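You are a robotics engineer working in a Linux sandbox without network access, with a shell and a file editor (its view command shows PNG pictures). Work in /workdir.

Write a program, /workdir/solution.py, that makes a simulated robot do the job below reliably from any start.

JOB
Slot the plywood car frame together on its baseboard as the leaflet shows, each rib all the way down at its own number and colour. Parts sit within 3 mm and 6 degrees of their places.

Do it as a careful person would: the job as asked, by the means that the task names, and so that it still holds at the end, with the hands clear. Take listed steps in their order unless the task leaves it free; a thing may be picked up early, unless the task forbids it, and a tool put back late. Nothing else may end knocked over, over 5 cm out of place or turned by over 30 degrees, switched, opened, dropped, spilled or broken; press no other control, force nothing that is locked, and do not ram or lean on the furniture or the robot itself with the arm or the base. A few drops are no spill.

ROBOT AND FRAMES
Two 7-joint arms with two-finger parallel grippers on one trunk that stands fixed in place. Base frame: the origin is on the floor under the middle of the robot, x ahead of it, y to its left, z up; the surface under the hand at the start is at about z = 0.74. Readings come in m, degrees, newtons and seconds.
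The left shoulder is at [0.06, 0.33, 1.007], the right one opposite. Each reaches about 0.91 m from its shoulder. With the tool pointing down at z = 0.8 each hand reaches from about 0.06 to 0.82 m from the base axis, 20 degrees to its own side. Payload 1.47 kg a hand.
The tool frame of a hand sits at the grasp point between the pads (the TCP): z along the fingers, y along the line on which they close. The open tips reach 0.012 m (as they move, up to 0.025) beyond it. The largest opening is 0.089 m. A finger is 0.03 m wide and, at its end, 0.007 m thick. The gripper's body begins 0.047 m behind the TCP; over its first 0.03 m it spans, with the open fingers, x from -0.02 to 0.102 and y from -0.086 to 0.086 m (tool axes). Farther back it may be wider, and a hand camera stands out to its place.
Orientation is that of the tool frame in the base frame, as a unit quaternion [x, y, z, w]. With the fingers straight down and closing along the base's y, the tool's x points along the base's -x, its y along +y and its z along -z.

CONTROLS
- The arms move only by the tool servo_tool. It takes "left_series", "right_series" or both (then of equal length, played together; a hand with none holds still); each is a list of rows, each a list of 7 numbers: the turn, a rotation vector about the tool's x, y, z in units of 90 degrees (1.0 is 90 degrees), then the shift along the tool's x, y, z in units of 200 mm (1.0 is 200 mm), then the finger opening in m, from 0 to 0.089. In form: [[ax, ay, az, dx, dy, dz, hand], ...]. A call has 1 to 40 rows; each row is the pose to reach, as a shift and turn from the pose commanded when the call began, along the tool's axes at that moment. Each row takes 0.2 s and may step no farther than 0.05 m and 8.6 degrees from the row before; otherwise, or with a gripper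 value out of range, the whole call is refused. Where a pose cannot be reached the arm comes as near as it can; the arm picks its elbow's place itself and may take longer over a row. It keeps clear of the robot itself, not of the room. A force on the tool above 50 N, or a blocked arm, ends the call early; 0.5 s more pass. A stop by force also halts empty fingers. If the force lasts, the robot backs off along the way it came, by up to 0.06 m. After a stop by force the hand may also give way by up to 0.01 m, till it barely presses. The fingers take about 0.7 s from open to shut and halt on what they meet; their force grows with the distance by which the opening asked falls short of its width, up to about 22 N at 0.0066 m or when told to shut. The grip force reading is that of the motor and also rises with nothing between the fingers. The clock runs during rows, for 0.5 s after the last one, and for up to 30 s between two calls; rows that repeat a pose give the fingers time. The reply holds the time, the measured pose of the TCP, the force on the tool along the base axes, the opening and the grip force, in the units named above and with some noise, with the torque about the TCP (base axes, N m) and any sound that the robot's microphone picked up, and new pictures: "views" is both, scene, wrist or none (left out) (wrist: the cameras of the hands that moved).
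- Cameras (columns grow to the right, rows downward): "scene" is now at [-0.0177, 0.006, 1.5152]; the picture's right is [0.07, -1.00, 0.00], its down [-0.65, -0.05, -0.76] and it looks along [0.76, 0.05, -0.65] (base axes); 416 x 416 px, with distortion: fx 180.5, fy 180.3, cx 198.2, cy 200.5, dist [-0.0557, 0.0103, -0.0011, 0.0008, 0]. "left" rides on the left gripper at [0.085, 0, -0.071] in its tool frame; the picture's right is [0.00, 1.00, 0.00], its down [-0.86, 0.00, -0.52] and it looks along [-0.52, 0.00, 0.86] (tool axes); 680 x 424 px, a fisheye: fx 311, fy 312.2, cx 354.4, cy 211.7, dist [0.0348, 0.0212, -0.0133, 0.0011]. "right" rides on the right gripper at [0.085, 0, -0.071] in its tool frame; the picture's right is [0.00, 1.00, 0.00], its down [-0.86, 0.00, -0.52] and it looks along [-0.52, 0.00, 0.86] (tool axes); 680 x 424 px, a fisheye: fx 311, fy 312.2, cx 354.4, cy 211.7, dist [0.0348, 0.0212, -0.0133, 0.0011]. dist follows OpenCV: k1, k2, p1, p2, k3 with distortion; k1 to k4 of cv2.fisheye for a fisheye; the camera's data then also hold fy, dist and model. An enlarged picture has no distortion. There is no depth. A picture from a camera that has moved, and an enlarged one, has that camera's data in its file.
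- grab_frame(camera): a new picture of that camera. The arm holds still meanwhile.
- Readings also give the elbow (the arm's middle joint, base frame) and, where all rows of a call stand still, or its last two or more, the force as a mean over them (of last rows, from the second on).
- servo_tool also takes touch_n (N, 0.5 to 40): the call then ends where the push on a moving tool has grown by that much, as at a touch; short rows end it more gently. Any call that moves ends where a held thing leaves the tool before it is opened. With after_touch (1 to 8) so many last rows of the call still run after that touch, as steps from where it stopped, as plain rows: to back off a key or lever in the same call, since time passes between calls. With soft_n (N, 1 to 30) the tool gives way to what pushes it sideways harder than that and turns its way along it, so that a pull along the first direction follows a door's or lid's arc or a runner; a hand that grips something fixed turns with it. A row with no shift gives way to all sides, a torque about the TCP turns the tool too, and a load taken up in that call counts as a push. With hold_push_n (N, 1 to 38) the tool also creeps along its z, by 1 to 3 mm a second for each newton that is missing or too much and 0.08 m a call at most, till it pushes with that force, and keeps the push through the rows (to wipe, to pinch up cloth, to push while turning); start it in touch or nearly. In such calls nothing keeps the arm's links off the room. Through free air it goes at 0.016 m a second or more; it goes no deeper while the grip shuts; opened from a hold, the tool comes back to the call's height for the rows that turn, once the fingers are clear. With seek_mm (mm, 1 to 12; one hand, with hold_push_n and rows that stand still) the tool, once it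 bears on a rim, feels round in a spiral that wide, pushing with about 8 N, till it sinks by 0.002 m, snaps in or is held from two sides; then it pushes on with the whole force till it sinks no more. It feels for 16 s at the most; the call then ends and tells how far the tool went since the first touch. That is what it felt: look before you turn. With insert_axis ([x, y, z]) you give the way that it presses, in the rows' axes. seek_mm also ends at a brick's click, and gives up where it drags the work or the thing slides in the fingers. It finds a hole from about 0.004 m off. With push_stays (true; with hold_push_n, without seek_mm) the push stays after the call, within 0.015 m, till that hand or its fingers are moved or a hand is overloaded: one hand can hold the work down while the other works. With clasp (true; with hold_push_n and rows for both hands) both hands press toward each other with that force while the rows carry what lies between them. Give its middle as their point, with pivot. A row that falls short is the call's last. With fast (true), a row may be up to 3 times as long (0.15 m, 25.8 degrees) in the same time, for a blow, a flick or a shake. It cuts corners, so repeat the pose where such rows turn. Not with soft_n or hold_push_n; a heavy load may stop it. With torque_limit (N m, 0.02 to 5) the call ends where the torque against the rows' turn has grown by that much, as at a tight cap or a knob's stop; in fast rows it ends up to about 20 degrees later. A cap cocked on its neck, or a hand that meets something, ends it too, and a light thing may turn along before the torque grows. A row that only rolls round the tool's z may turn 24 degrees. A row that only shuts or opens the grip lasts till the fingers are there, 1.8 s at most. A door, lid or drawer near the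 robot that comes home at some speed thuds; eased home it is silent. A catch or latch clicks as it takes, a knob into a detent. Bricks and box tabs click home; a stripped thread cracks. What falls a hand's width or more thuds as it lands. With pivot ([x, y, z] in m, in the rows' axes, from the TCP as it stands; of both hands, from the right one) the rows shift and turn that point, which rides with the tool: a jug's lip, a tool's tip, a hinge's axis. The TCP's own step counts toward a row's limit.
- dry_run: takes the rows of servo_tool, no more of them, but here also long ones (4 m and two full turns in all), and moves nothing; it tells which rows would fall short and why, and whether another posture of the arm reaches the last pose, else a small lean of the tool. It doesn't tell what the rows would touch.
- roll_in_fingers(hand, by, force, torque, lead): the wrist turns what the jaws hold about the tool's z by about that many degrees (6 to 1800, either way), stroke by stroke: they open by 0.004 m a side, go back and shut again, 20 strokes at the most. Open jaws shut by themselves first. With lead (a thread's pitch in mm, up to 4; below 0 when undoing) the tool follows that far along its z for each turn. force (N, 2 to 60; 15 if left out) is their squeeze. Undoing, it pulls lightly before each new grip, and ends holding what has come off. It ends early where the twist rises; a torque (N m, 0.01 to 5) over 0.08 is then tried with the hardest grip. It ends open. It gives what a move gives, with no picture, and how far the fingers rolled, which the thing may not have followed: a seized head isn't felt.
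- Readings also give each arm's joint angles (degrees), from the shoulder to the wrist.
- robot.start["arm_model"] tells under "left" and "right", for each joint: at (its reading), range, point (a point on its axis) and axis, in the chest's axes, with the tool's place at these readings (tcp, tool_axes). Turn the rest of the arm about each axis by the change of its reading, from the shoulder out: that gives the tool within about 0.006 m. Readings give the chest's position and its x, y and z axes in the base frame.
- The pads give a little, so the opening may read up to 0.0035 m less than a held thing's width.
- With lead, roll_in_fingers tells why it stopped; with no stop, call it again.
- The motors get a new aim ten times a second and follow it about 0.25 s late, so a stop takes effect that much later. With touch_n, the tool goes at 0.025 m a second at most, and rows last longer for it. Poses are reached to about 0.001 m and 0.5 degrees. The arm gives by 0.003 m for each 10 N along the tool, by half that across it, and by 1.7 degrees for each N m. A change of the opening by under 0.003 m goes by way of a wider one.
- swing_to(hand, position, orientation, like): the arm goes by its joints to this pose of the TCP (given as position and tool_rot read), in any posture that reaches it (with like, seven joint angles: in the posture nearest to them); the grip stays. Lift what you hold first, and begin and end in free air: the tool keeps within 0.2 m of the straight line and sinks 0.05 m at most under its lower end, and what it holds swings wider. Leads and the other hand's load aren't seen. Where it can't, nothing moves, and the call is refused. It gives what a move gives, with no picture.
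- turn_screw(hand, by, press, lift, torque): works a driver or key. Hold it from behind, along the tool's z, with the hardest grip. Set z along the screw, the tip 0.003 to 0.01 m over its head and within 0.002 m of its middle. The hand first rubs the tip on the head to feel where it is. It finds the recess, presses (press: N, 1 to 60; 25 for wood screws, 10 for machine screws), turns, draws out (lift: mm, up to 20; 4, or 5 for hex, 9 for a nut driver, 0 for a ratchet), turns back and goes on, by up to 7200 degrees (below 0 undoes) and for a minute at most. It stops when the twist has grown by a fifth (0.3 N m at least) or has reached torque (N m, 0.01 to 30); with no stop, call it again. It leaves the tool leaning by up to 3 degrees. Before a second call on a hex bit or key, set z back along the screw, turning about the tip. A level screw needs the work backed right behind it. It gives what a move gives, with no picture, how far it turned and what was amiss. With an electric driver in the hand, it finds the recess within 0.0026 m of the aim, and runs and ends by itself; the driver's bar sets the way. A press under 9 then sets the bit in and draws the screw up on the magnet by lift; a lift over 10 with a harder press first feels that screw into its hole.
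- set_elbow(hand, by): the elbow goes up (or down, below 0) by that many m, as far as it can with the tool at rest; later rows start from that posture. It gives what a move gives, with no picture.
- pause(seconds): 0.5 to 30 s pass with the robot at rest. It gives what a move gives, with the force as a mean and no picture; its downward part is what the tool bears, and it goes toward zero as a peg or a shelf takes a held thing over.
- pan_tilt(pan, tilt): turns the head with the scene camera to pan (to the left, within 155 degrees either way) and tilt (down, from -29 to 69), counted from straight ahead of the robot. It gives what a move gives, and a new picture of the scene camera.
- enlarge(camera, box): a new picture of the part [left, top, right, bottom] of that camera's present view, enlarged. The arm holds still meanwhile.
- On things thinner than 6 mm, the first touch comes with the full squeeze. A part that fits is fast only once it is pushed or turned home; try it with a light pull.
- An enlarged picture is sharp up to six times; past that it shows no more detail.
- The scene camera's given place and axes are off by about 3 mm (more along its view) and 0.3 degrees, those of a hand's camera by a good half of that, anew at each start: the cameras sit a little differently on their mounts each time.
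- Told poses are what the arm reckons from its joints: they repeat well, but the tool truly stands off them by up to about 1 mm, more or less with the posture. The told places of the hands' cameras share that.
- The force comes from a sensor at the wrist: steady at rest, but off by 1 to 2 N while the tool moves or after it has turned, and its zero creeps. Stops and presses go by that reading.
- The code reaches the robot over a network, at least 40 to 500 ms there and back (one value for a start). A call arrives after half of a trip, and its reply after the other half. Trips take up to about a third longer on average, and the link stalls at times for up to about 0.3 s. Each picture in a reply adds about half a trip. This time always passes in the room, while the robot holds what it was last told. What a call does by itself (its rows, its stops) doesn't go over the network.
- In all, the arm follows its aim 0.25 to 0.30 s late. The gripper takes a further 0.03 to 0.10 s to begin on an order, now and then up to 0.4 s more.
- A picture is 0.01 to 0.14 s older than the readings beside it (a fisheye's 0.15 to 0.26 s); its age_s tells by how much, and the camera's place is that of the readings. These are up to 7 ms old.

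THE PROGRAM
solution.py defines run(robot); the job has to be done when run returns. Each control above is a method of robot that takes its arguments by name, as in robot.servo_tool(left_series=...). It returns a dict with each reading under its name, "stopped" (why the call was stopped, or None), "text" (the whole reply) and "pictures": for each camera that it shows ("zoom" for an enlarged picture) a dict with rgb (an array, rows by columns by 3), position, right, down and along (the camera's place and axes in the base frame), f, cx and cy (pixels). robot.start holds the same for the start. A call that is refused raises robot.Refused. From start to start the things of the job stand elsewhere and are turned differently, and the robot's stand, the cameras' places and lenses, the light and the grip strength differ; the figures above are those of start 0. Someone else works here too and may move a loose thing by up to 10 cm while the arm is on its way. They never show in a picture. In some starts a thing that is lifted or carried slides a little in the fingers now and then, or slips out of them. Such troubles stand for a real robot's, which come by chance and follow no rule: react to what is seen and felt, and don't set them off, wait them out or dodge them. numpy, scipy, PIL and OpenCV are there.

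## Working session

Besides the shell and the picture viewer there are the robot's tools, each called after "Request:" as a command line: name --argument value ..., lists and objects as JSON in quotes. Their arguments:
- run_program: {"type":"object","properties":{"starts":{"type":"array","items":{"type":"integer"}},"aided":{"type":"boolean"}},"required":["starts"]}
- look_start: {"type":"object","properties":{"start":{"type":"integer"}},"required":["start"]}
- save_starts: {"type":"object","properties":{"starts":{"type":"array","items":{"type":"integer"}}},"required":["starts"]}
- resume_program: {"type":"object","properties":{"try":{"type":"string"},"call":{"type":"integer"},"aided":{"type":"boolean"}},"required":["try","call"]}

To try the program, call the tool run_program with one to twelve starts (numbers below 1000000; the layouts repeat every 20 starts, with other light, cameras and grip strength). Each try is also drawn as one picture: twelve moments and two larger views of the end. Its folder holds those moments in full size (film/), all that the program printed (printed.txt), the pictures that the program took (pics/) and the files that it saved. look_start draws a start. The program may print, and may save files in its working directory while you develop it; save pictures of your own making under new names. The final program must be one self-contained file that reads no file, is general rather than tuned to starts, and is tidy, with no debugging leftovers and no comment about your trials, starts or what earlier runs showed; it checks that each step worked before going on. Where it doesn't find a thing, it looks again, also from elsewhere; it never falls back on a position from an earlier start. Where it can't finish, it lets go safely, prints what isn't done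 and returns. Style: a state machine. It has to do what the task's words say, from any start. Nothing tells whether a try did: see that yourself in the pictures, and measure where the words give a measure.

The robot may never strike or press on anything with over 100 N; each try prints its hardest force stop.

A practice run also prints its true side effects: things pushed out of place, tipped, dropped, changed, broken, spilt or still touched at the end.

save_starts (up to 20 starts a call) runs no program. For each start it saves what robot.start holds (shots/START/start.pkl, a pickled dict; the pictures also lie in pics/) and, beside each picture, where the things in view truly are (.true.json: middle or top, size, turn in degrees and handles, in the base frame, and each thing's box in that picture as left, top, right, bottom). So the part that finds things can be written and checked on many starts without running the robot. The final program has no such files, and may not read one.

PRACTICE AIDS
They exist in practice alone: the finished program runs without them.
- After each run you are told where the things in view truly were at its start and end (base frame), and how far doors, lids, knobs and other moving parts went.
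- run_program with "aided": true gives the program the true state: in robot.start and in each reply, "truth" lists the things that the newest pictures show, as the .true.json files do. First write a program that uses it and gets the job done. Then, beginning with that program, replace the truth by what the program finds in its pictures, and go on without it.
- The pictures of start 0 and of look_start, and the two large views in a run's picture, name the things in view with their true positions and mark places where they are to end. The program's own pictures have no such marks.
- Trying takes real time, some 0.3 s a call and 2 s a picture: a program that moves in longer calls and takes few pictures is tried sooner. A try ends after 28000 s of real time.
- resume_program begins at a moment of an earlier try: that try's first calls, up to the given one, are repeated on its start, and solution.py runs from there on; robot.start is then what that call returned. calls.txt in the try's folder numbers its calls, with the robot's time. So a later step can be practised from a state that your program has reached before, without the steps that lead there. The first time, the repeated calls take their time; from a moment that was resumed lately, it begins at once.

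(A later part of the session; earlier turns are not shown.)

View /workdir/v/a.png

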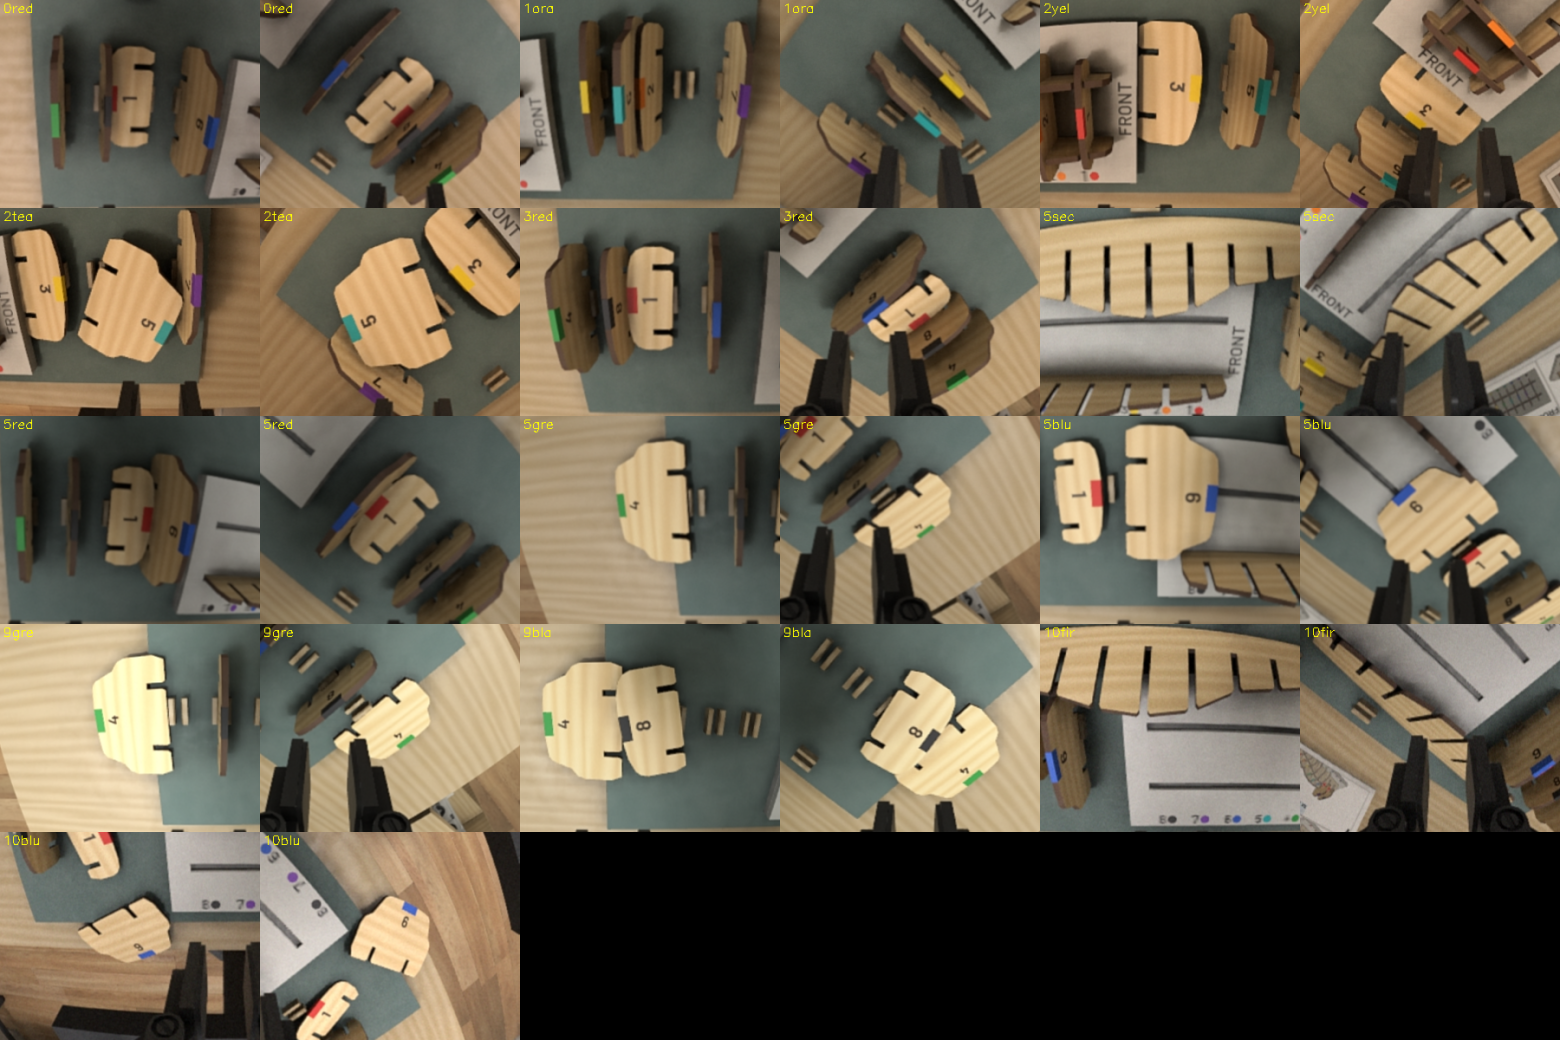

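```bash
cd /workdir && ls && wc -l src/*.py && cat mk.py && cat src/head.py src/geom.py src/arm.py
```

```text
devio.py
devlib.py
devlib2.py
ds.py
dv.py
kin.py
lean.py
lg.py
mk.py
mk_aided.py
mock0.py
mock1.py
mock2.py
pics
reach.py
rect.py
rp.py
rs.py
runs
sheet.py
shots
solution.py
sp.py
src
src_018
start0
sv.py
t0.py
t1.py
t10.py
t11.py
t12.py
t13.py
t14.py
t15.py
t16.py
t17.py
t18.py
t19.py
t2.py
t20.py
t21.py
t22.py
t3.py
t4.py
t5.py
t6.py
t7.py
t8.py
t9.py
tab.py
v
   93 src/aided0.py
  125 src/aided1.py
  176 src/arm.py
   35 src/drop.py
  131 src/find.py
  116 src/fit.py
   81 src/geom.py
  138 src/grips.py
   53 src/head.py
    8 src/head0.py
  458 src/job.py
   49 src/kit.py
   71 src/parts.py
  188 src/shape.py
   66 src/spy.py
   87 src/view.py
 1875 total
import sys
names=['head','geom','arm','kit','shape','view','fit','find','parts','grips','job']
s='\n\n'.join(open(f'src/{n}.py').read() for n in names)
if 'final' in sys.argv: s=s.replace("    fit.outlines = outlines\n","")
else:
    for n in ['spy']+sys.argv[1:]: s+='\n\n'+open(f'src/{n}.py').read()
open('solution.py','w').write(s)
compile(s,'solution.py','exec');print(s.count('\n'),'lines')
"""Slots the plywood car frame together: both side profiles, then the ribs from front to rear.

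The program knows the kit (outlines, colours, seats) and finds the baseboard and every part in its
pictures. A state machine takes one part at a time: locate, grasp, lift, carry, align, insert,
release, verify. A part that is not where it was expected is searched for and taken again.

Lengths are in metres unless a name says otherwise. A part's frame has its origin in the middle of
its foot, x along it, y through its thickness and z up.
"""
import copy
import math
from collections import namedtuple
from functools import cached_property, lru_cache
from itertools import product

import cv2
import numpy as np
from scipy.spatial.transform import Rotation

MM = 0.001
TABLE_TOP = 0.74
MAT_TOP = TABLE_TOP + 12 * MM
BOARD_TOP = MAT_TOP + 20 * MM
WORK_AREA = ((0.25, 0.9), (-0.65, 0.7))

CARRY_HEIGHT = BOARD_TOP + 0.11  # of a carried part's foot
LOOK_HEIGHT = BOARD_TOP + 0.145  # of the tool, with the fingertips over everything
SWING_HEIGHT = BOARD_TOP + 0.2
MID_AIR_HEIGHT = BOARD_TOP + 0.28  # where a held part can be turned over
LIFT_SLACK = 40 * MM  # so much of a lift may slant, where the arm does not reach straight up
SPARE_REACH = (30 * MM, 15 * MM, 0.0, -10 * MM)  # at carrying height
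HOVER = 14 * MM  # of a held part over the mouth of its slots
FREE_STRIDE, CARRY_STRIDE, LIFT_STRIDE, FEEL_STRIDE, PUSH_STRIDE = 45 * MM, 35 * MM, 12 * MM, 5 * MM, 2.5 * MM
OPEN_WIDE, OPEN_TO_TAKE_OVER, OPEN_TO_RELEASE = 89 * MM, 30 * MM, 18 * MM
STEEPEST_PINCH = 28.0  # degrees between a rim's normal and the line of the pads' push
LEAST_ELBOW_BEND = math.radians(30)
LIGHT_TOUCH = 4.0  # newtons
PUSHES = ((6.0, 0.0), (9.0, 0.0), (12.0, 1.5 * MM), (12.0, -1.5 * MM))  # newtons and offset, try after try
MOST_LEAN = 1.5 * MM  # of the side profiles, at half their height
MOST_TRIES = 10  # for each part

GRAZING = 0.06
FAINTEST_EDGE = 0.04
FAINTEST_MARK = 0.35
GOOD_FIT = 0.45


class Trouble(Exception):
    """A step did not work; the state machine may try again."""


class Stuck(Exception):
    """The job cannot be finished."""
# ---------------------------------------------------------------- poses

ALONG, ACROSS, UP = np.eye(3)


def unit(vectors):
    return vectors / np.maximum(np.linalg.norm(vectors, axis=-1, keepdims=True), 1e-12)


def pose(position=(0.0, 0.0, 0.0), turn=(0.0, 0.0, 0.0)):
    """A 4 x 4 pose from a position and a rotation vector in radians."""
    matrix = np.eye(4)
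    matrix[:3, :3] = cv2.Rodrigues(np.asarray(turn, float))[0]
    matrix[:3, 3] = position
    return matrix


def level(x, y, z, yaw=0.0):
    return pose((x, y, z), (0.0, 0.0, yaw))


def inv(matrix):
    result = np.eye(4)
    result[:3, :3] = matrix[:3, :3].T
    result[:3, 3] = -matrix[:3, :3].T @ matrix[:3, 3]
    return result


def apply(matrix, points):
    return np.asarray(points, float) @ matrix[:3, :3].T + matrix[:3, 3]


def moved(matrix, shift):
    """The pose shifted along the base axes."""
    return pose(shift) @ matrix


def raised(matrix, height):
    return moved(matrix, (0.0, 0.0, height))


def at_height(matrix, z):
    return raised(matrix, z - matrix[2, 3])


def placed(matrix, position):
    return moved(matrix, position - matrix[:3, 3])


def backed_off(tool, distance):
    """The tool pose, drawn back as steeply as it can be without moving across its pads."""
    closing = tool[:3, 1]
    return moved(tool, distance * unit(UP - closing * closing[2] - 0.02 * tool[:3, 2]))


def turn_of(matrix):
    return Rotation.from_matrix(matrix[:3, :3]).as_rotvec()


def yaw_of(matrix):
    return math.atan2(matrix[1, 0], matrix[0, 0])


def gap(a, b):
    """Distance (m) and angle (degrees) between two poses."""
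    return np.linalg.norm(a[:3, 3] - b[:3, 3]), math.degrees(np.linalg.norm(turn_of(inv(a) @ b)))


def between(a, b, share):
    result = a @ pose(turn=turn_of(inv(a) @ b) * share)
    result[:3, 3] = a[:3, 3] + share * (b[:3, 3] - a[:3, 3])
    return result


def pointing_down(position, yaw_deg, lean_deg=0.0):
    """A tool pose with the fingers down.

    At yaw 0 the camera is on the far side of the hand. A lean tips the wrist away from the camera.
    """
    return (pose(position, (0.0, 0.0, math.radians(yaw_deg)))
            @ pose(turn=(0.0, -math.radians(lean_deg), 0.0)) @ pose(turn=(math.pi, 0.0, 0.0)))
# ---------------------------------------------------------------- arms

class Kinematics:
    """Forward and inverse kinematics of one arm, from the model that the robot gives."""

    def __init__(self, start, side):
        model = start["arm_model"][side]
        chest, axes = np.array(start["chest position"]), np.array(start["chest axes"])
        self.home = np.radians(model["at"])
        self.limits = np.radians(model["range"])
        self.points = np.array(model["point"]) @ axes + chest
        self.axes = np.array(model["axis"]) @ axes
        self.axes /= np.linalg.norm(self.axes, axis=1)[:, None]
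        self.tool = pose(np.array(model["tcp"]) @ axes + chest)
        self.tool[:3, :3] = Rotation.from_matrix((np.array(model["tool_axes"]) @ axes).T).as_matrix()

    def forward(self, joints):
        """The tool's pose, and a point on each joint's axis with that axis."""
        chain, points, axes = np.eye(4), [], []
        for point, axis, angle in zip(self.points, self.axes, joints - self.home):
            points.append(chain[:3, :3] @ point + chain[:3, 3])
            axes.append(chain[:3, :3] @ axis)
            link = pose(turn=axis * angle)
            link[:3, 3] = point - link[:3, :3] @ point
            chain = chain @ link
        return chain @ self.tool, np.array(points), np.array(axes)

    def inverse(self, target):
        """Joint angles with the elbow straight over the line of reach, or None if out of easy reach."""
        reach = target[:3, 3] - 0.25 * target[:3, 2] - self.points[0]
        bearing = math.atan2(reach[1], reach[0])
        spin = (bearing - yaw_of(target) + math.pi) % (2 * math.pi) - math.pi
        sense = np.sign(self.axes[0][2])
        joints = np.array([bearing * sense, 0.4, 0.0, 1.5, 0.0, 1.0, spin * sense])
        for _ in range(40):
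            tool, points, axes = self.forward(joints)
            error = np.r_[target[:3, 3] - tool[:3, 3], 0.3 * turn_of(target @ inv(tool))]
            if np.linalg.norm(error) < 1e-4:
                inside = np.all((joints > self.limits[:, 0] + 0.1) & (joints < self.limits[:, 1] - 0.1))
                return joints if inside and joints[3] > LEAST_ELBOW_BEND else None
            jacobian = np.vstack([np.cross(axes, tool[:3, 3] - points).T, 0.3 * axes.T])
            jacobian[:, 2] = 0.0
            step = jacobian.T @ np.linalg.solve(jacobian @ jacobian.T + 1e-5 * np.eye(6), error)
            joints = joints + step * min(1.0, 0.4 / np.abs(step).max())
        return None


class Arm:
    """One arm: keeps track of its commanded pose and turns paths into rows."""

    def __init__(self, robot, side):
        self.robot, self.side = robot, side
        self.outward = 1.0 if side == "left" else -1.0
        self.kinematics = Kinematics(robot.start, side)
        self.shoulder = self.kinematics.points[1]
        self.camera = Camera(robot.start["pictures"][side])
        self.opening = OPEN_WIDE
        self.read(robot.start)
        self.aim = self.pose.copy()

    def read(self, reply):
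        self.pose = pose(reply[self.side + "_position"],
                         Rotation.from_quat(reply[self.side + "_tool_rot"]).as_rotvec())
        self.force = np.array(reply[self.side + "_wrist_force"])
        self.torque = np.array(reply[self.side + "_torque"])
        self.width = reply[self.side + "_grip_width"]
        self.joints = np.radians(reply[self.side + "_joint angles"])

    def reaches(self, *targets):
        return all(self.kinematics.inverse(target) is not None for target in targets)

    def farther(self, target, distance):
        """The pose at the same height, that much farther from the shoulder."""
        return moved(target, distance * unit((target[:3, 3] - self.shoulder) * (1.0, 1.0, 0.0)))

    def within_reach(self, target):
        """The pose, drawn toward the shoulder as far as it takes to reach it."""
        for distance in np.arange(0.0, -0.3, -0.015):
            if self.reaches(self.farther(target, distance)):
                return self.farther(target, distance)
        raise Trouble(f"the {self.side} arm cannot reach its next place")

    def hand(self):
        return hand_at(self.pose, self.width)

    def bodies(self):
        """The room that the hand and the arm take up."""
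        points = self.kinematics.forward(self.joints)[1][[1, 3, 4, 6]]
        points[3] -= 40 * MM * self.pose[:3, 2]
        return self.hand() + [limb(a, b) for a, b in zip(points, points[1:])]

    def elbow_tilt(self):
        """How far the plane of upper arm and forearm leans from upright, in degrees."""
        return abs(math.degrees(math.asin(self.kinematics.forward(self.joints)[2][3][2])))

    def swing(self, target):
        """Goes by the joints, through free air, to the posture that keeps the elbow tucked in."""
        target = self.within_reach(target)
        joints = self.kinematics.inverse(target)
        reply = self.robot.swing_to(
            hand=self.side, position=target[:3, 3].tolist(), like=np.degrees(joints).tolist(),
            orientation=Rotation.from_matrix(target[:3, :3]).as_quat().tolist())
        self.read(reply)
        self.aim = self.pose.copy() if reply["stopped"] else target.copy()
        if reply["stopped"]:
            raise Trouble(f"the {self.side} arm was stopped: {reply['stopped']}")

    def steps(self, legs):
        """The poses of the rows along straight legs, each given as (pose, longest row)."""
        poses, last = [], self.aim
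        for target, stride in legs:
            distance, angle = gap(last, target)
            count = math.ceil(max(distance / stride, angle / 7.0) - 1e-6)
            poses += [between(last, target, (k + 1) / count) for k in range(count)]
            last = target
        return poses or [last]

    def play(self, poses, **options):
        """Runs rows through the poses. Returns False if the robot stopped them early."""
        for first in range(0, len(poses), 40):
            batch, back = poses[first:first + 40], inv(self.aim)
            rows = [[*(turn_of(back @ p) / (math.pi / 2)).tolist(), *((back @ p)[:3, 3] / 0.2).tolist(),
                     self.opening] for p in batch]
            reply = self.robot.servo_tool(**{self.side + "_series": rows}, **options)
            self.read(reply)
            if reply["stopped"]:
                if "on the row's line" in reply["stopped"]:
                    self.aim = self.nearest_on([self.aim] + batch)
                else:
                    self.aim = self.pose.copy()
                return False
            self.aim = batch[-1].copy()
        return True

    def nearest_on(self, poses):
        """The pose along the rows that lies nearest to where the tool is."""
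        found = []
        for a, b in zip(poses, poses[1:]):
            line = b[:3, 3] - a[:3, 3]
            share = (self.pose[:3, 3] - a[:3, 3]) @ line / max(line @ line, 1e-12)
            found.append(between(a, b, min(1.0, max(0.0, share))))
        return min(found, key=lambda p: np.linalg.norm(p[:3, 3] - self.pose[:3, 3]))

    def move(self, *targets, stride=FREE_STRIDE, opening=None):
        """Goes through free air by way of the poses, easing into the last one."""
        if opening is not None:
            self.opening = opening
        poses = self.steps([(target, stride) for target in targets])
        before = poses[-2] if len(poses) > 1 else self.aim
        if gap(before, poses[-1])[0] > 0.012:
            poses.insert(-1, between(before, poses[-1], 0.75))
        if not self.play(poses):
            raise Trouble(f"the {self.side} arm was stopped on its way")
        distance, angle = gap(self.aim, self.pose)
        if distance > 0.003 or angle > 1.2:
            self.aim = self.pose.copy()

    def travel(self, target, opening=None):
        """Takes the empty hand up, over everything, and down to the pose."""
        if np.allclose(self.aim, target, atol=0.003) and opening in (None, self.opening):
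            return
        up = at_height(self.aim, max(self.aim[2, 3], LOOK_HEIGHT))
        if gap(up, target)[1] > 50 or self.elbow_tilt() > 6:
            if self.aim[2, 3] < SWING_HEIGHT - 5 * MM:
                self.move(up, self.within_reach(at_height(up, SWING_HEIGHT)))
            self.swing(at_height(target, SWING_HEIGHT))
            up = self.aim
        self.move(up, at_height(target, max(target[2, 3], LOOK_HEIGHT)), target, opening=opening)

    def feel(self, legs, force):
        """Goes along the legs till the push grows by that force. Returns True at a touch."""
        return not self.play(self.steps(legs), touch_n=force)

    def grip(self, opening):
        self.opening = opening
        self.play([self.aim])
```

```bash
cd /workdir && cat src/kit.py src/shape.py src/view.py
```

```text
# ---------------------------------------------------------------- the kit

COLOURS = ("red", "orange", "yellow", "green", "teal", "blue", "purple", "black")
PLY = 6 * MM
GROOVE_X, GROOVE_DEPTH = 34 * MM, 8 * MM
STATIONS = np.arange(-140, 141, 40) * MM
DOT_X, DOT_RADIUS = -78.5 * MM, 5.3 * MM
HOLDER_MM = (28, 20, 0, 12)  # the blocks between which a part stands: length, thickness, foot and top
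TAPE_HALF, TAPE_DROP = 13.5 * MM, 11 * MM

# The upper half-outline of each rib in mm, from its side to its crown.
RIB_SHOULDERS = {
    "red": [(54, 29), (51, 37), (44, 42.4), (34, 45.3), (17, 47)],
    "orange": [(62, 39), (59, 47), (52, 52.2), (34, 55.3), (17, 57)],
    "yellow": [(65, 44), (62, 52), (55, 57.4), (34, 63.2), (17, 65)],
    "green": [(66, 44), (63, 52), (54, 59.2), (45, 82), (39, 86.5), (17, 89)],
    "teal": [(67, 44), (64, 52), (55, 59.2), (45, 89), (39, 93.5), (17, 96)],
    "blue": [(68, 44), (65, 52), (56, 59.2), (45, 83), (39, 87.5), (17, 90)],
    "purple": [(66, 44), (63, 52), (54, 59.2), (45, 68), (39, 72.7), (17, 75)],
    "black": [(58, 44), (55, 52), (48, 57.4), (34, 62.3), (17, 64)],
}
# The top line of a side profile in mm, from its front to its rear, before the slots are cut.
PROFILE_TOP = [(165, 34), (159, 44), (145.25, 50.5), (134.75, 54.7), (105.25, 62), (94.75, 65), (65.25, 70.5),
               (54.75, 74.5), (25.25, 91), (14.75, 95.5), (-14.75, 100.5), (-25.25, 101), (-54.75, 97),
               (-65.25, 94), (-94.75, 82.5), (-105.25, 79.5), (-134.75, 71), (-145.25, 68), (-159, 63.3), (-165, 53)]

# How each surface looks beside the white of the baseboard, in natural logarithms: red over green,
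# blue over green, and the least and the most brightness.
SURFACES = {
    "red": (0.92, -0.03, -1.4, 0.2), "orange": (0.55, -0.84, -1.1, 0.3), "yellow": (0.13, -1.3, -0.9, 0.4),
    "green": (-0.66, -0.57, -1.5, 0.2), "teal": (-0.98, 0.03, -1.2, 0.2), "blue": (-0.38, 0.63, -1.3, 0.2),
    "purple": (0.5, 0.82, -1.3, 0.2), "black": (0.0, 0.03, -1.2, -0.55), "white": (0.0, 0.0, -0.55, 0.5),
    "rim": (0.19, -0.12, -1.6, -0.45), "wood": (0.15, -0.31, -1.7, 0.1), "mat": (-0.115, -0.02, -1.6, 0.0),
}


def rib_outline(colour):
    shoulder = RIB_SHOULDERS[colour]
    side = shoulder[0][0]
    half = [(28.75, 0), (30.75, 3.5), (30.75, 20), (37.25, 20), (37.25, 3.5), (39.25, 0),
            (side - 5, 0), (side, 12)] + shoulder
    return np.array(half + [(-x, z) for x, z in reversed(half)]) * MM


def profile_outline():
    points = [(-165, 1.5), (-163.5, 0), (163.5, 0), (165, 1.5)] + PROFILE_TOP[:2]
    for (x0, z0), (x1, z1) in zip(PROFILE_TOP[2:-2:2], PROFILE_TOP[3:-2:2]):
        points += [(x0, z0), (x0 - 2, z0 - 3), (x0 - 2, 28), (x1 + 2, 28), (x1 + 2, z1 - 3), (x1, z1)]
    return np.array(points + PROFILE_TOP[-2:]) * MM
# ---------------------------------------------------------------- shapes

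# What an edge looks like: how much the step in red, green and blue toward its first face counts,
# and how much any step in brightness counts.
WOOD_OUTLINE, RIM_OUTLINE, WOOD_TO_RIM, WHITE_OUTLINE, MARK_OUTLINE = range(5)
EDGE_LOOKS = np.array([(1.2, 0.0, -1.2, 0.4), (0.9, -0.3, -0.9, 0.6), (0.5, 0.5, 0.0, 0.0),
                       (0.0, 0.3, 0.7, 0.0), (0.0, 0.0, 0.0, 1.0)])


def spread(a, b, spacing, margin=0.0):
    """Points along a line, about that far apart and clear of its ends."""
    a, b = np.asarray(a, float), np.asarray(b, float)
    length = np.linalg.norm(b - a)
    count = max(1, round((length - 2 * margin) / spacing))
    shares = (margin + (np.arange(count) + 0.5) / count * (length - 2 * margin)) / length
    return a + shares[:, None] * (b - a)


class Shape:
    """A flat piece: an anticlockwise outline in its x-z plane, with a thickness along its y."""

    def __init__(self, outline, thickness):
        self.outline = np.asarray(outline, float)
        low, high = self.outline.min(0), self.outline.max(0)
        self.low = np.array([low[0], -thickness / 2, low[1]])
        self.high = np.array([high[0], thickness / 2, high[1]])
        self.middle = (self.low + self.high) / 2
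        self.corner = low - 20 * MM
        cells = np.zeros(np.ceil((high - low) / MM + 41).astype(int)[::-1] * 2, np.uint8)
        cv2.fillPoly(cells, [np.round((self.outline - self.corner) / MM * 32).astype(np.int32)], 1, shift=4)
        self.signed = (cv2.distanceTransform(1 - cells, cv2.DIST_L2, 5)
                       - cv2.distanceTransform(cells, cv2.DIST_L2, 5) * (cells > 0) + 0.75 * cells) * MM / 2
        self.edges = np.zeros((0, 21))
        self.patches = np.zeros((0, 8))
        self.marks = []
        rim = np.vstack([spread(a, b, 4 * MM) for a, b, _, _ in self.sides()])
        self.skin = np.vstack([rim + ACROSS * thickness / 2, rim - ACROSS * thickness / 2])

    def distance(self, points):
        """How far points in the shape's frame lie outside it; below 0 inside."""
        cell = np.round((points[..., ::2] - self.corner) / MM * 2)
        inside = np.clip(cell, 0, np.array(self.signed.shape[::-1]) - 1)
        flat = (self.signed[inside[..., 1].astype(int), inside[..., 0].astype(int)]
                + np.abs(cell - inside).max(-1) * MM / 2)
        return np.maximum(flat, np.abs(points[..., 1]) - self.high[1])

    def hides(self, eye, points, margin):
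        """Which of the points the shape, grown by the margin, hides from the eye."""
        rays = points - eye
        rays = np.where(np.abs(rays) < 1e-9, 1e-9, rays)
        a, b = (self.low - margin - eye) / rays, (self.high + margin - eye) / rays
        enter, leave = np.maximum(np.minimum(a, b).max(1), 0.0), np.minimum(np.maximum(a, b).min(1), 1.0)
        hidden = enter < leave
        shares = enter[hidden, None] + (leave - enter)[hidden, None] * np.linspace(0.03, 0.97, 9)
        hidden[hidden] = (self.distance(eye + shares[..., None] * rays[hidden, None]) < margin).any(1)
        return hidden

    def add_edge(self, points, first, second, into_first, into_second, looks):
        """An edge between two faces, given by their normals and the ways from the edge into them.

        looks is its appearance where the first face shows, where the second does, and where both do.
        """
        columns = [np.broadcast_to(column, points.shape)
                   for column in (points, np.cross(first, into_first), first, second, into_first, into_second, looks)]
        self.edges = np.vstack([self.edges, np.hstack(columns)])

    def add_patches(self, points, normal, surface, weight):
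        """Points that show that surface, and how much each counts in recognising the shape."""
        points = np.reshape(points, (-1, 3))
        rest = np.tile([*normal, list(SURFACES).index(surface), weight], (len(points), 1))
        self.patches = np.vstack([self.patches, np.hstack([points, rest])])

    def sides(self):
        """The facets of the rim: start, end, direction and outward normal."""
        corners = np.insert(self.outline, 1, 0.0, axis=1)
        for a, b in zip(corners, np.roll(corners, -1, axis=0)):
            along = unit(b - a)
            yield a, b, along, np.array([along[2], 0.0, -along[0]])


class Body:
    """A shape at a pose in the room."""

    def __init__(self, shape, place=None):
        self.shape, self.pose = shape, place

    @property
    def skin(self):
        return apply(self.pose, self.shape.skin)

    def distance(self, points):
        return self.shape.distance(apply(inv(self.pose), points))


def apart(bodies, others, margin):
    """Whether each of the bodies keeps that far from each of the others."""
    for group, points in ((bodies, [other.skin for other in others]), (others, [body.skin for body in bodies])):
        points = np.vstack(points)
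        for body in group:
            local = apply(inv(body.pose), points)
            near = np.all((local > body.shape.low - margin) & (local < body.shape.high + margin), axis=1)
            if np.any(body.shape.distance(local[near]) < margin):
                return False
    return True


@lru_cache
def block(length_mm, thickness_mm, low_mm, high_mm):
    half = length_mm / 2
    return Shape(np.array([(-half, low_mm), (half, low_mm), (half, high_mm), (-half, high_mm)]) * MM, thickness_mm * MM)


def plywood(outline, spacing, tape=None):
    """A rib with tape of that colour over its crown, or a side profile."""
    shape = Shape(outline, PLY)
    height, sides = shape.high[2], list(shape.sides())
    for (a, b, along, normal), (_, _, next_along, next_normal) in zip(sides, sides[1:] + sides[:1]):
        points = spread(a, b, spacing, 0.8 * MM)
        points = points[(np.abs(points[:, 0]) > TAPE_HALF + MM) | (points[:, 2] < height - MM) | (tape is None)]
        for way in (ACROSS, -ACROSS):
            shape.add_edge(points + way * PLY / 2, way, normal, -normal, -way,
                           (WOOD_OUTLINE, RIM_OUTLINE, WOOD_TO_RIM))
        if next_along @ normal < 0:
            shape.add_edge(spread(b - ACROSS * PLY / 2, b + ACROSS * PLY / 2, 1.5 * MM, 0.8 * MM), normal,
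                           next_normal, -along, next_along, (RIM_OUTLINE, RIM_OUTLINE, -1))
        if len(points) > 1 and shape.distance(points + normal * 9 * MM).min() > 5 * MM:
            shape.add_patches(points[1::3] if len(points) > 3 else points.mean(0), normal, "rim", 1.0)
            if tape is None and normal[2] > 0.8:
                shape.marks.append(("rim", points.mean(0)))
    grid = np.stack(np.meshgrid(np.linspace(shape.low[0] + 6 * MM, shape.high[0] - 6 * MM, 6 if tape else 9), 0.0,
                                np.linspace(14 * MM, height - 16 * MM, 3)), -1).reshape(-1, 3)
    for way in (ACROSS, -ACROSS):
        shape.add_patches(grid[shape.distance(grid) < -2.5 * MM] + way * PLY / 2, way, "wood", 0.5)
    if tape:
        ends = np.array([(-1.0, 0.0, 0.0), (1.0, 0.0, 0.0)])
        strip = spread(*(ends * TAPE_HALF + UP * height), 9 * MM)
        shape.add_patches(strip, UP, tape, 2.0)
        shape.marks.append((tape, UP * height))
        for way in (ACROSS, -ACROSS):
            shape.add_patches(strip + way * PLY / 2 - UP * TAPE_DROP / 2, way, tape, 2.0)
    return shape


def baseboard():
    half_width, half_length, height = 88 * MM, 190 * MM, 20 * MM
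    shape = Shape([(-half_width, -height), (half_width, -height), (half_width, 0), (-half_width, 0)], 2 * half_length)
    corners = np.array([(-1, -1, 0), (1, -1, 0), (1, 1, 0), (-1, 1, 0)]) * (half_width, half_length, 0.0)
    for a, b in zip(corners, np.roll(corners, -1, axis=0)):
        outward = np.cross(unit(b - a), UP)
        shape.add_edge(spread(a, b, 5 * MM, 3 * MM), UP, outward, -outward, -UP, (WHITE_OUTLINE, -1, WHITE_OUTLINE))
        shape.add_patches(spread(a, b, 40 * MM) - outward * 4 * MM, UP, "white", 0.5)
    angles = np.linspace(0, 2 * math.pi, 10, endpoint=False)
    ring = np.c_[np.cos(angles), np.sin(angles), np.zeros(10)]
    for colour, station in zip(COLOURS, STATIONS):
        dot = np.array([DOT_X, station, 0.0])
        shape.add_edge(dot + ring * DOT_RADIUS, UP, UP, ring, -ring, (-1, -1, WHITE_OUTLINE))
        shape.add_patches(dot, UP, colour, 2.0)
        shape.marks.append((colour, dot))
    return shape


@lru_cache
def gripper(opening_mm):
    """The room that the hand takes up, as (shape, pose in the tool frame)."""
    pad, tip = opening_mm / 2, fingertip(opening_mm * MM) / MM
    finger = [(pad, tip), (pad, tip - 40), (0, -42), (0, -70), (pad + 16, -70), (pad + 16, tip - 42),
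              (pad + 8, tip - 38), (pad + 7, tip)]
    link = [(pad + 4, tip - 6), (pad + 4, -70), (pad / 2 + 58, -70), (pad + 44, tip - 58), (pad + 30, tip - 57),
            (pad + 14, tip - 27), (pad + 9, tip - 6)]
    pieces = [(Shape(np.array(outline) * MM, width * MM), pose(turn=UP * way * math.pi / 2))
              for outline, width in ((finger, 31), (link, 17)) for way in (1, -1)]
    body = [(-45, -250), (45, -250), (45, -160), (105, -160), (105, -85), (38, -75), (38, -47), (-38, -47), (-45, -160)]
    return pieces + [(Shape(np.array(body) * MM, 104 * MM), np.eye(4))]


def fingertip(opening):
    """How far the fingertips reach beyond the tool's point. The fingers swing on links."""
    return math.sqrt((55 * MM) ** 2 - (opening / 2 - 9 * MM) ** 2) - 30 * MM


def hand_at(tool, opening):
    return [Body(shape, tool @ place) for shape, place in gripper(round(max(opening, 0.0) / MM))]


def limb(a, b):
    """The room that a link of the arm takes up between two points."""
    turn = Rotation.align_vectors([b - a], [UP])[0].as_rotvec()
    return Body(block(125, 125, -55, round(np.linalg.norm(b - a) / MM) + 55), pose(a, turn))
# ---------------------------------------------------------------- pictures

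class Camera:
    """What is known of a camera beyond the data that come with its pictures."""

    def __init__(self, picture):
        self.pose = np.eye(4)
        palest = picture["rgb"].min(2)
        self.white = np.median(picture["rgb"][palest >= np.percentile(palest, 95)], axis=0)


class View:
    """A picture with the place of its camera. obstacles are bodies that may block the view."""

    def __init__(self, picture, camera, obstacles=()):
        self.data, self.camera, self.obstacles = picture, camera, list(obstacles)
        self.told = pose(picture["position"])
        axes = np.column_stack([picture["right"], picture["down"], picture["along"]])
        self.told[:3, :3] = Rotation.from_matrix(axes).as_matrix()
        self.rgb = cv2.GaussianBlur(picture["rgb"].astype(np.float32), (0, 0), 0.6)

    @property
    def pose(self):
        return self.told @ self.camera.pose

    def project(self, points):
        """The pixels of points in the room; -1 for those that the camera can't see."""
        local = apply(inv(self.pose), points)
        x, y, z = local[..., 0], local[..., 1], local[..., 2]
        data, radius = self.data, np.maximum(np.hypot(x, y), 1e-12)
        angle = np.arctan2(radius, z)
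        if data.get("model") == "fisheye":
            scale = angle * np.polyval([*data["dist"][3::-1], 1.0], angle ** 2) / radius
            u, v = x * scale, y * scale
        else:
            k1, k2, p1, p2, k3 = data.get("dist", np.zeros(5))
            x, y = x / np.maximum(z, 1e-6), y / np.maximum(z, 1e-6)
            square = np.minimum(x * x + y * y, 10.0)
            scale = np.polyval([k3, k2, k1, 1.0], square)
            u = x * scale + 2 * p1 * x * y + p2 * (square + 2 * x * x)
            v = y * scale + 2 * p2 * x * y + p1 * (square + 2 * y * y)
        pixels = np.stack([data["cx"] + data["f"] * u, data["cy"] + data.get("fy", data["f"]) * v], -1) - 0.5
        pixels[angle > 1.08] = -1.0
        return pixels

    def shows(self, pixels, border=3):
        height, width = self.rgb.shape[:2]
        return np.all((pixels >= border) & (pixels < (width - border, height - border)), axis=-1)

    def sample(self, pixels, image=None):
        """The picture, or an image of its size, at a two-dimensional array of pixels."""
        return cv2.remap(self.rgb if image is None else image, pixels.astype(np.float32), None, cv2.INTER_LINEAR,
                         borderMode=cv2.BORDER_REPLICATE)

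    @cached_property
    def evidence(self):
        """For each surface, an image of how well the pixels fit it; below 0 where the mat shows instead."""
        logs = np.log(cv2.GaussianBlur(self.rgb, (0, 0), 0.7) / self.camera.white.astype(np.float32) + 0.04)
        tint = (logs[..., 0] - logs[..., 1]) + 1j * (logs[..., 2] - logs[..., 1])
        brightness = np.log(np.exp(logs).mean(2) / 1.04)
        layers = {}
        for name, (red, blue, least, most) in SURFACES.items():
            strength = math.hypot(red, blue)
            off = tint * complex(np.exp(-1j * math.atan2(blue, red))) - strength
            misfit = ((off.real / (0.04 + 0.25 * strength)) ** 2 + (off.imag / (0.04 + 0.1 * strength)) ** 2
                      + ((brightness - np.clip(brightness, least, most)) / 0.15) ** 2)
            layer = cv2.GaussianBlur(np.exp(-misfit / 2), (0, 0), 1.2)
            if name not in ("white", "mat"):  # a wide expanse of that colour is table, floor or cloth
                layer -= cv2.blur(layer, (61, 61)) * (0.7 if name == "wood" else 1.0)
            layers[name] = layer
        return np.array([layer - 0.6 * layers["mat"] for layer in layers.values()])

    def rate(self, points, surfaces):
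        """How well the picture fits those surfaces (their numbers) at the points; 0 outside it."""
        pixels = self.project(points)
        shown = self.shows(pixels)
        cells = np.where(shown[..., None], pixels + 0.5, 0).astype(int)
        return self.evidence[surfaces, cells[..., 1], cells[..., 0]] * shown

    def sees(self, points, bodies, own=None):
        """Which points lie in the picture with nothing in front. own is the body that they are on."""
        seen = self.shows(self.project(points))
        for body in self.obstacles + bodies:
            back = inv(body.pose)
            seen[seen] = ~body.shape.hides(apply(back, self.pose[:3, 3]), apply(back, points[seen]),
                                           -0.6 * MM if body is own else 0.8 * MM)
        return seen
```

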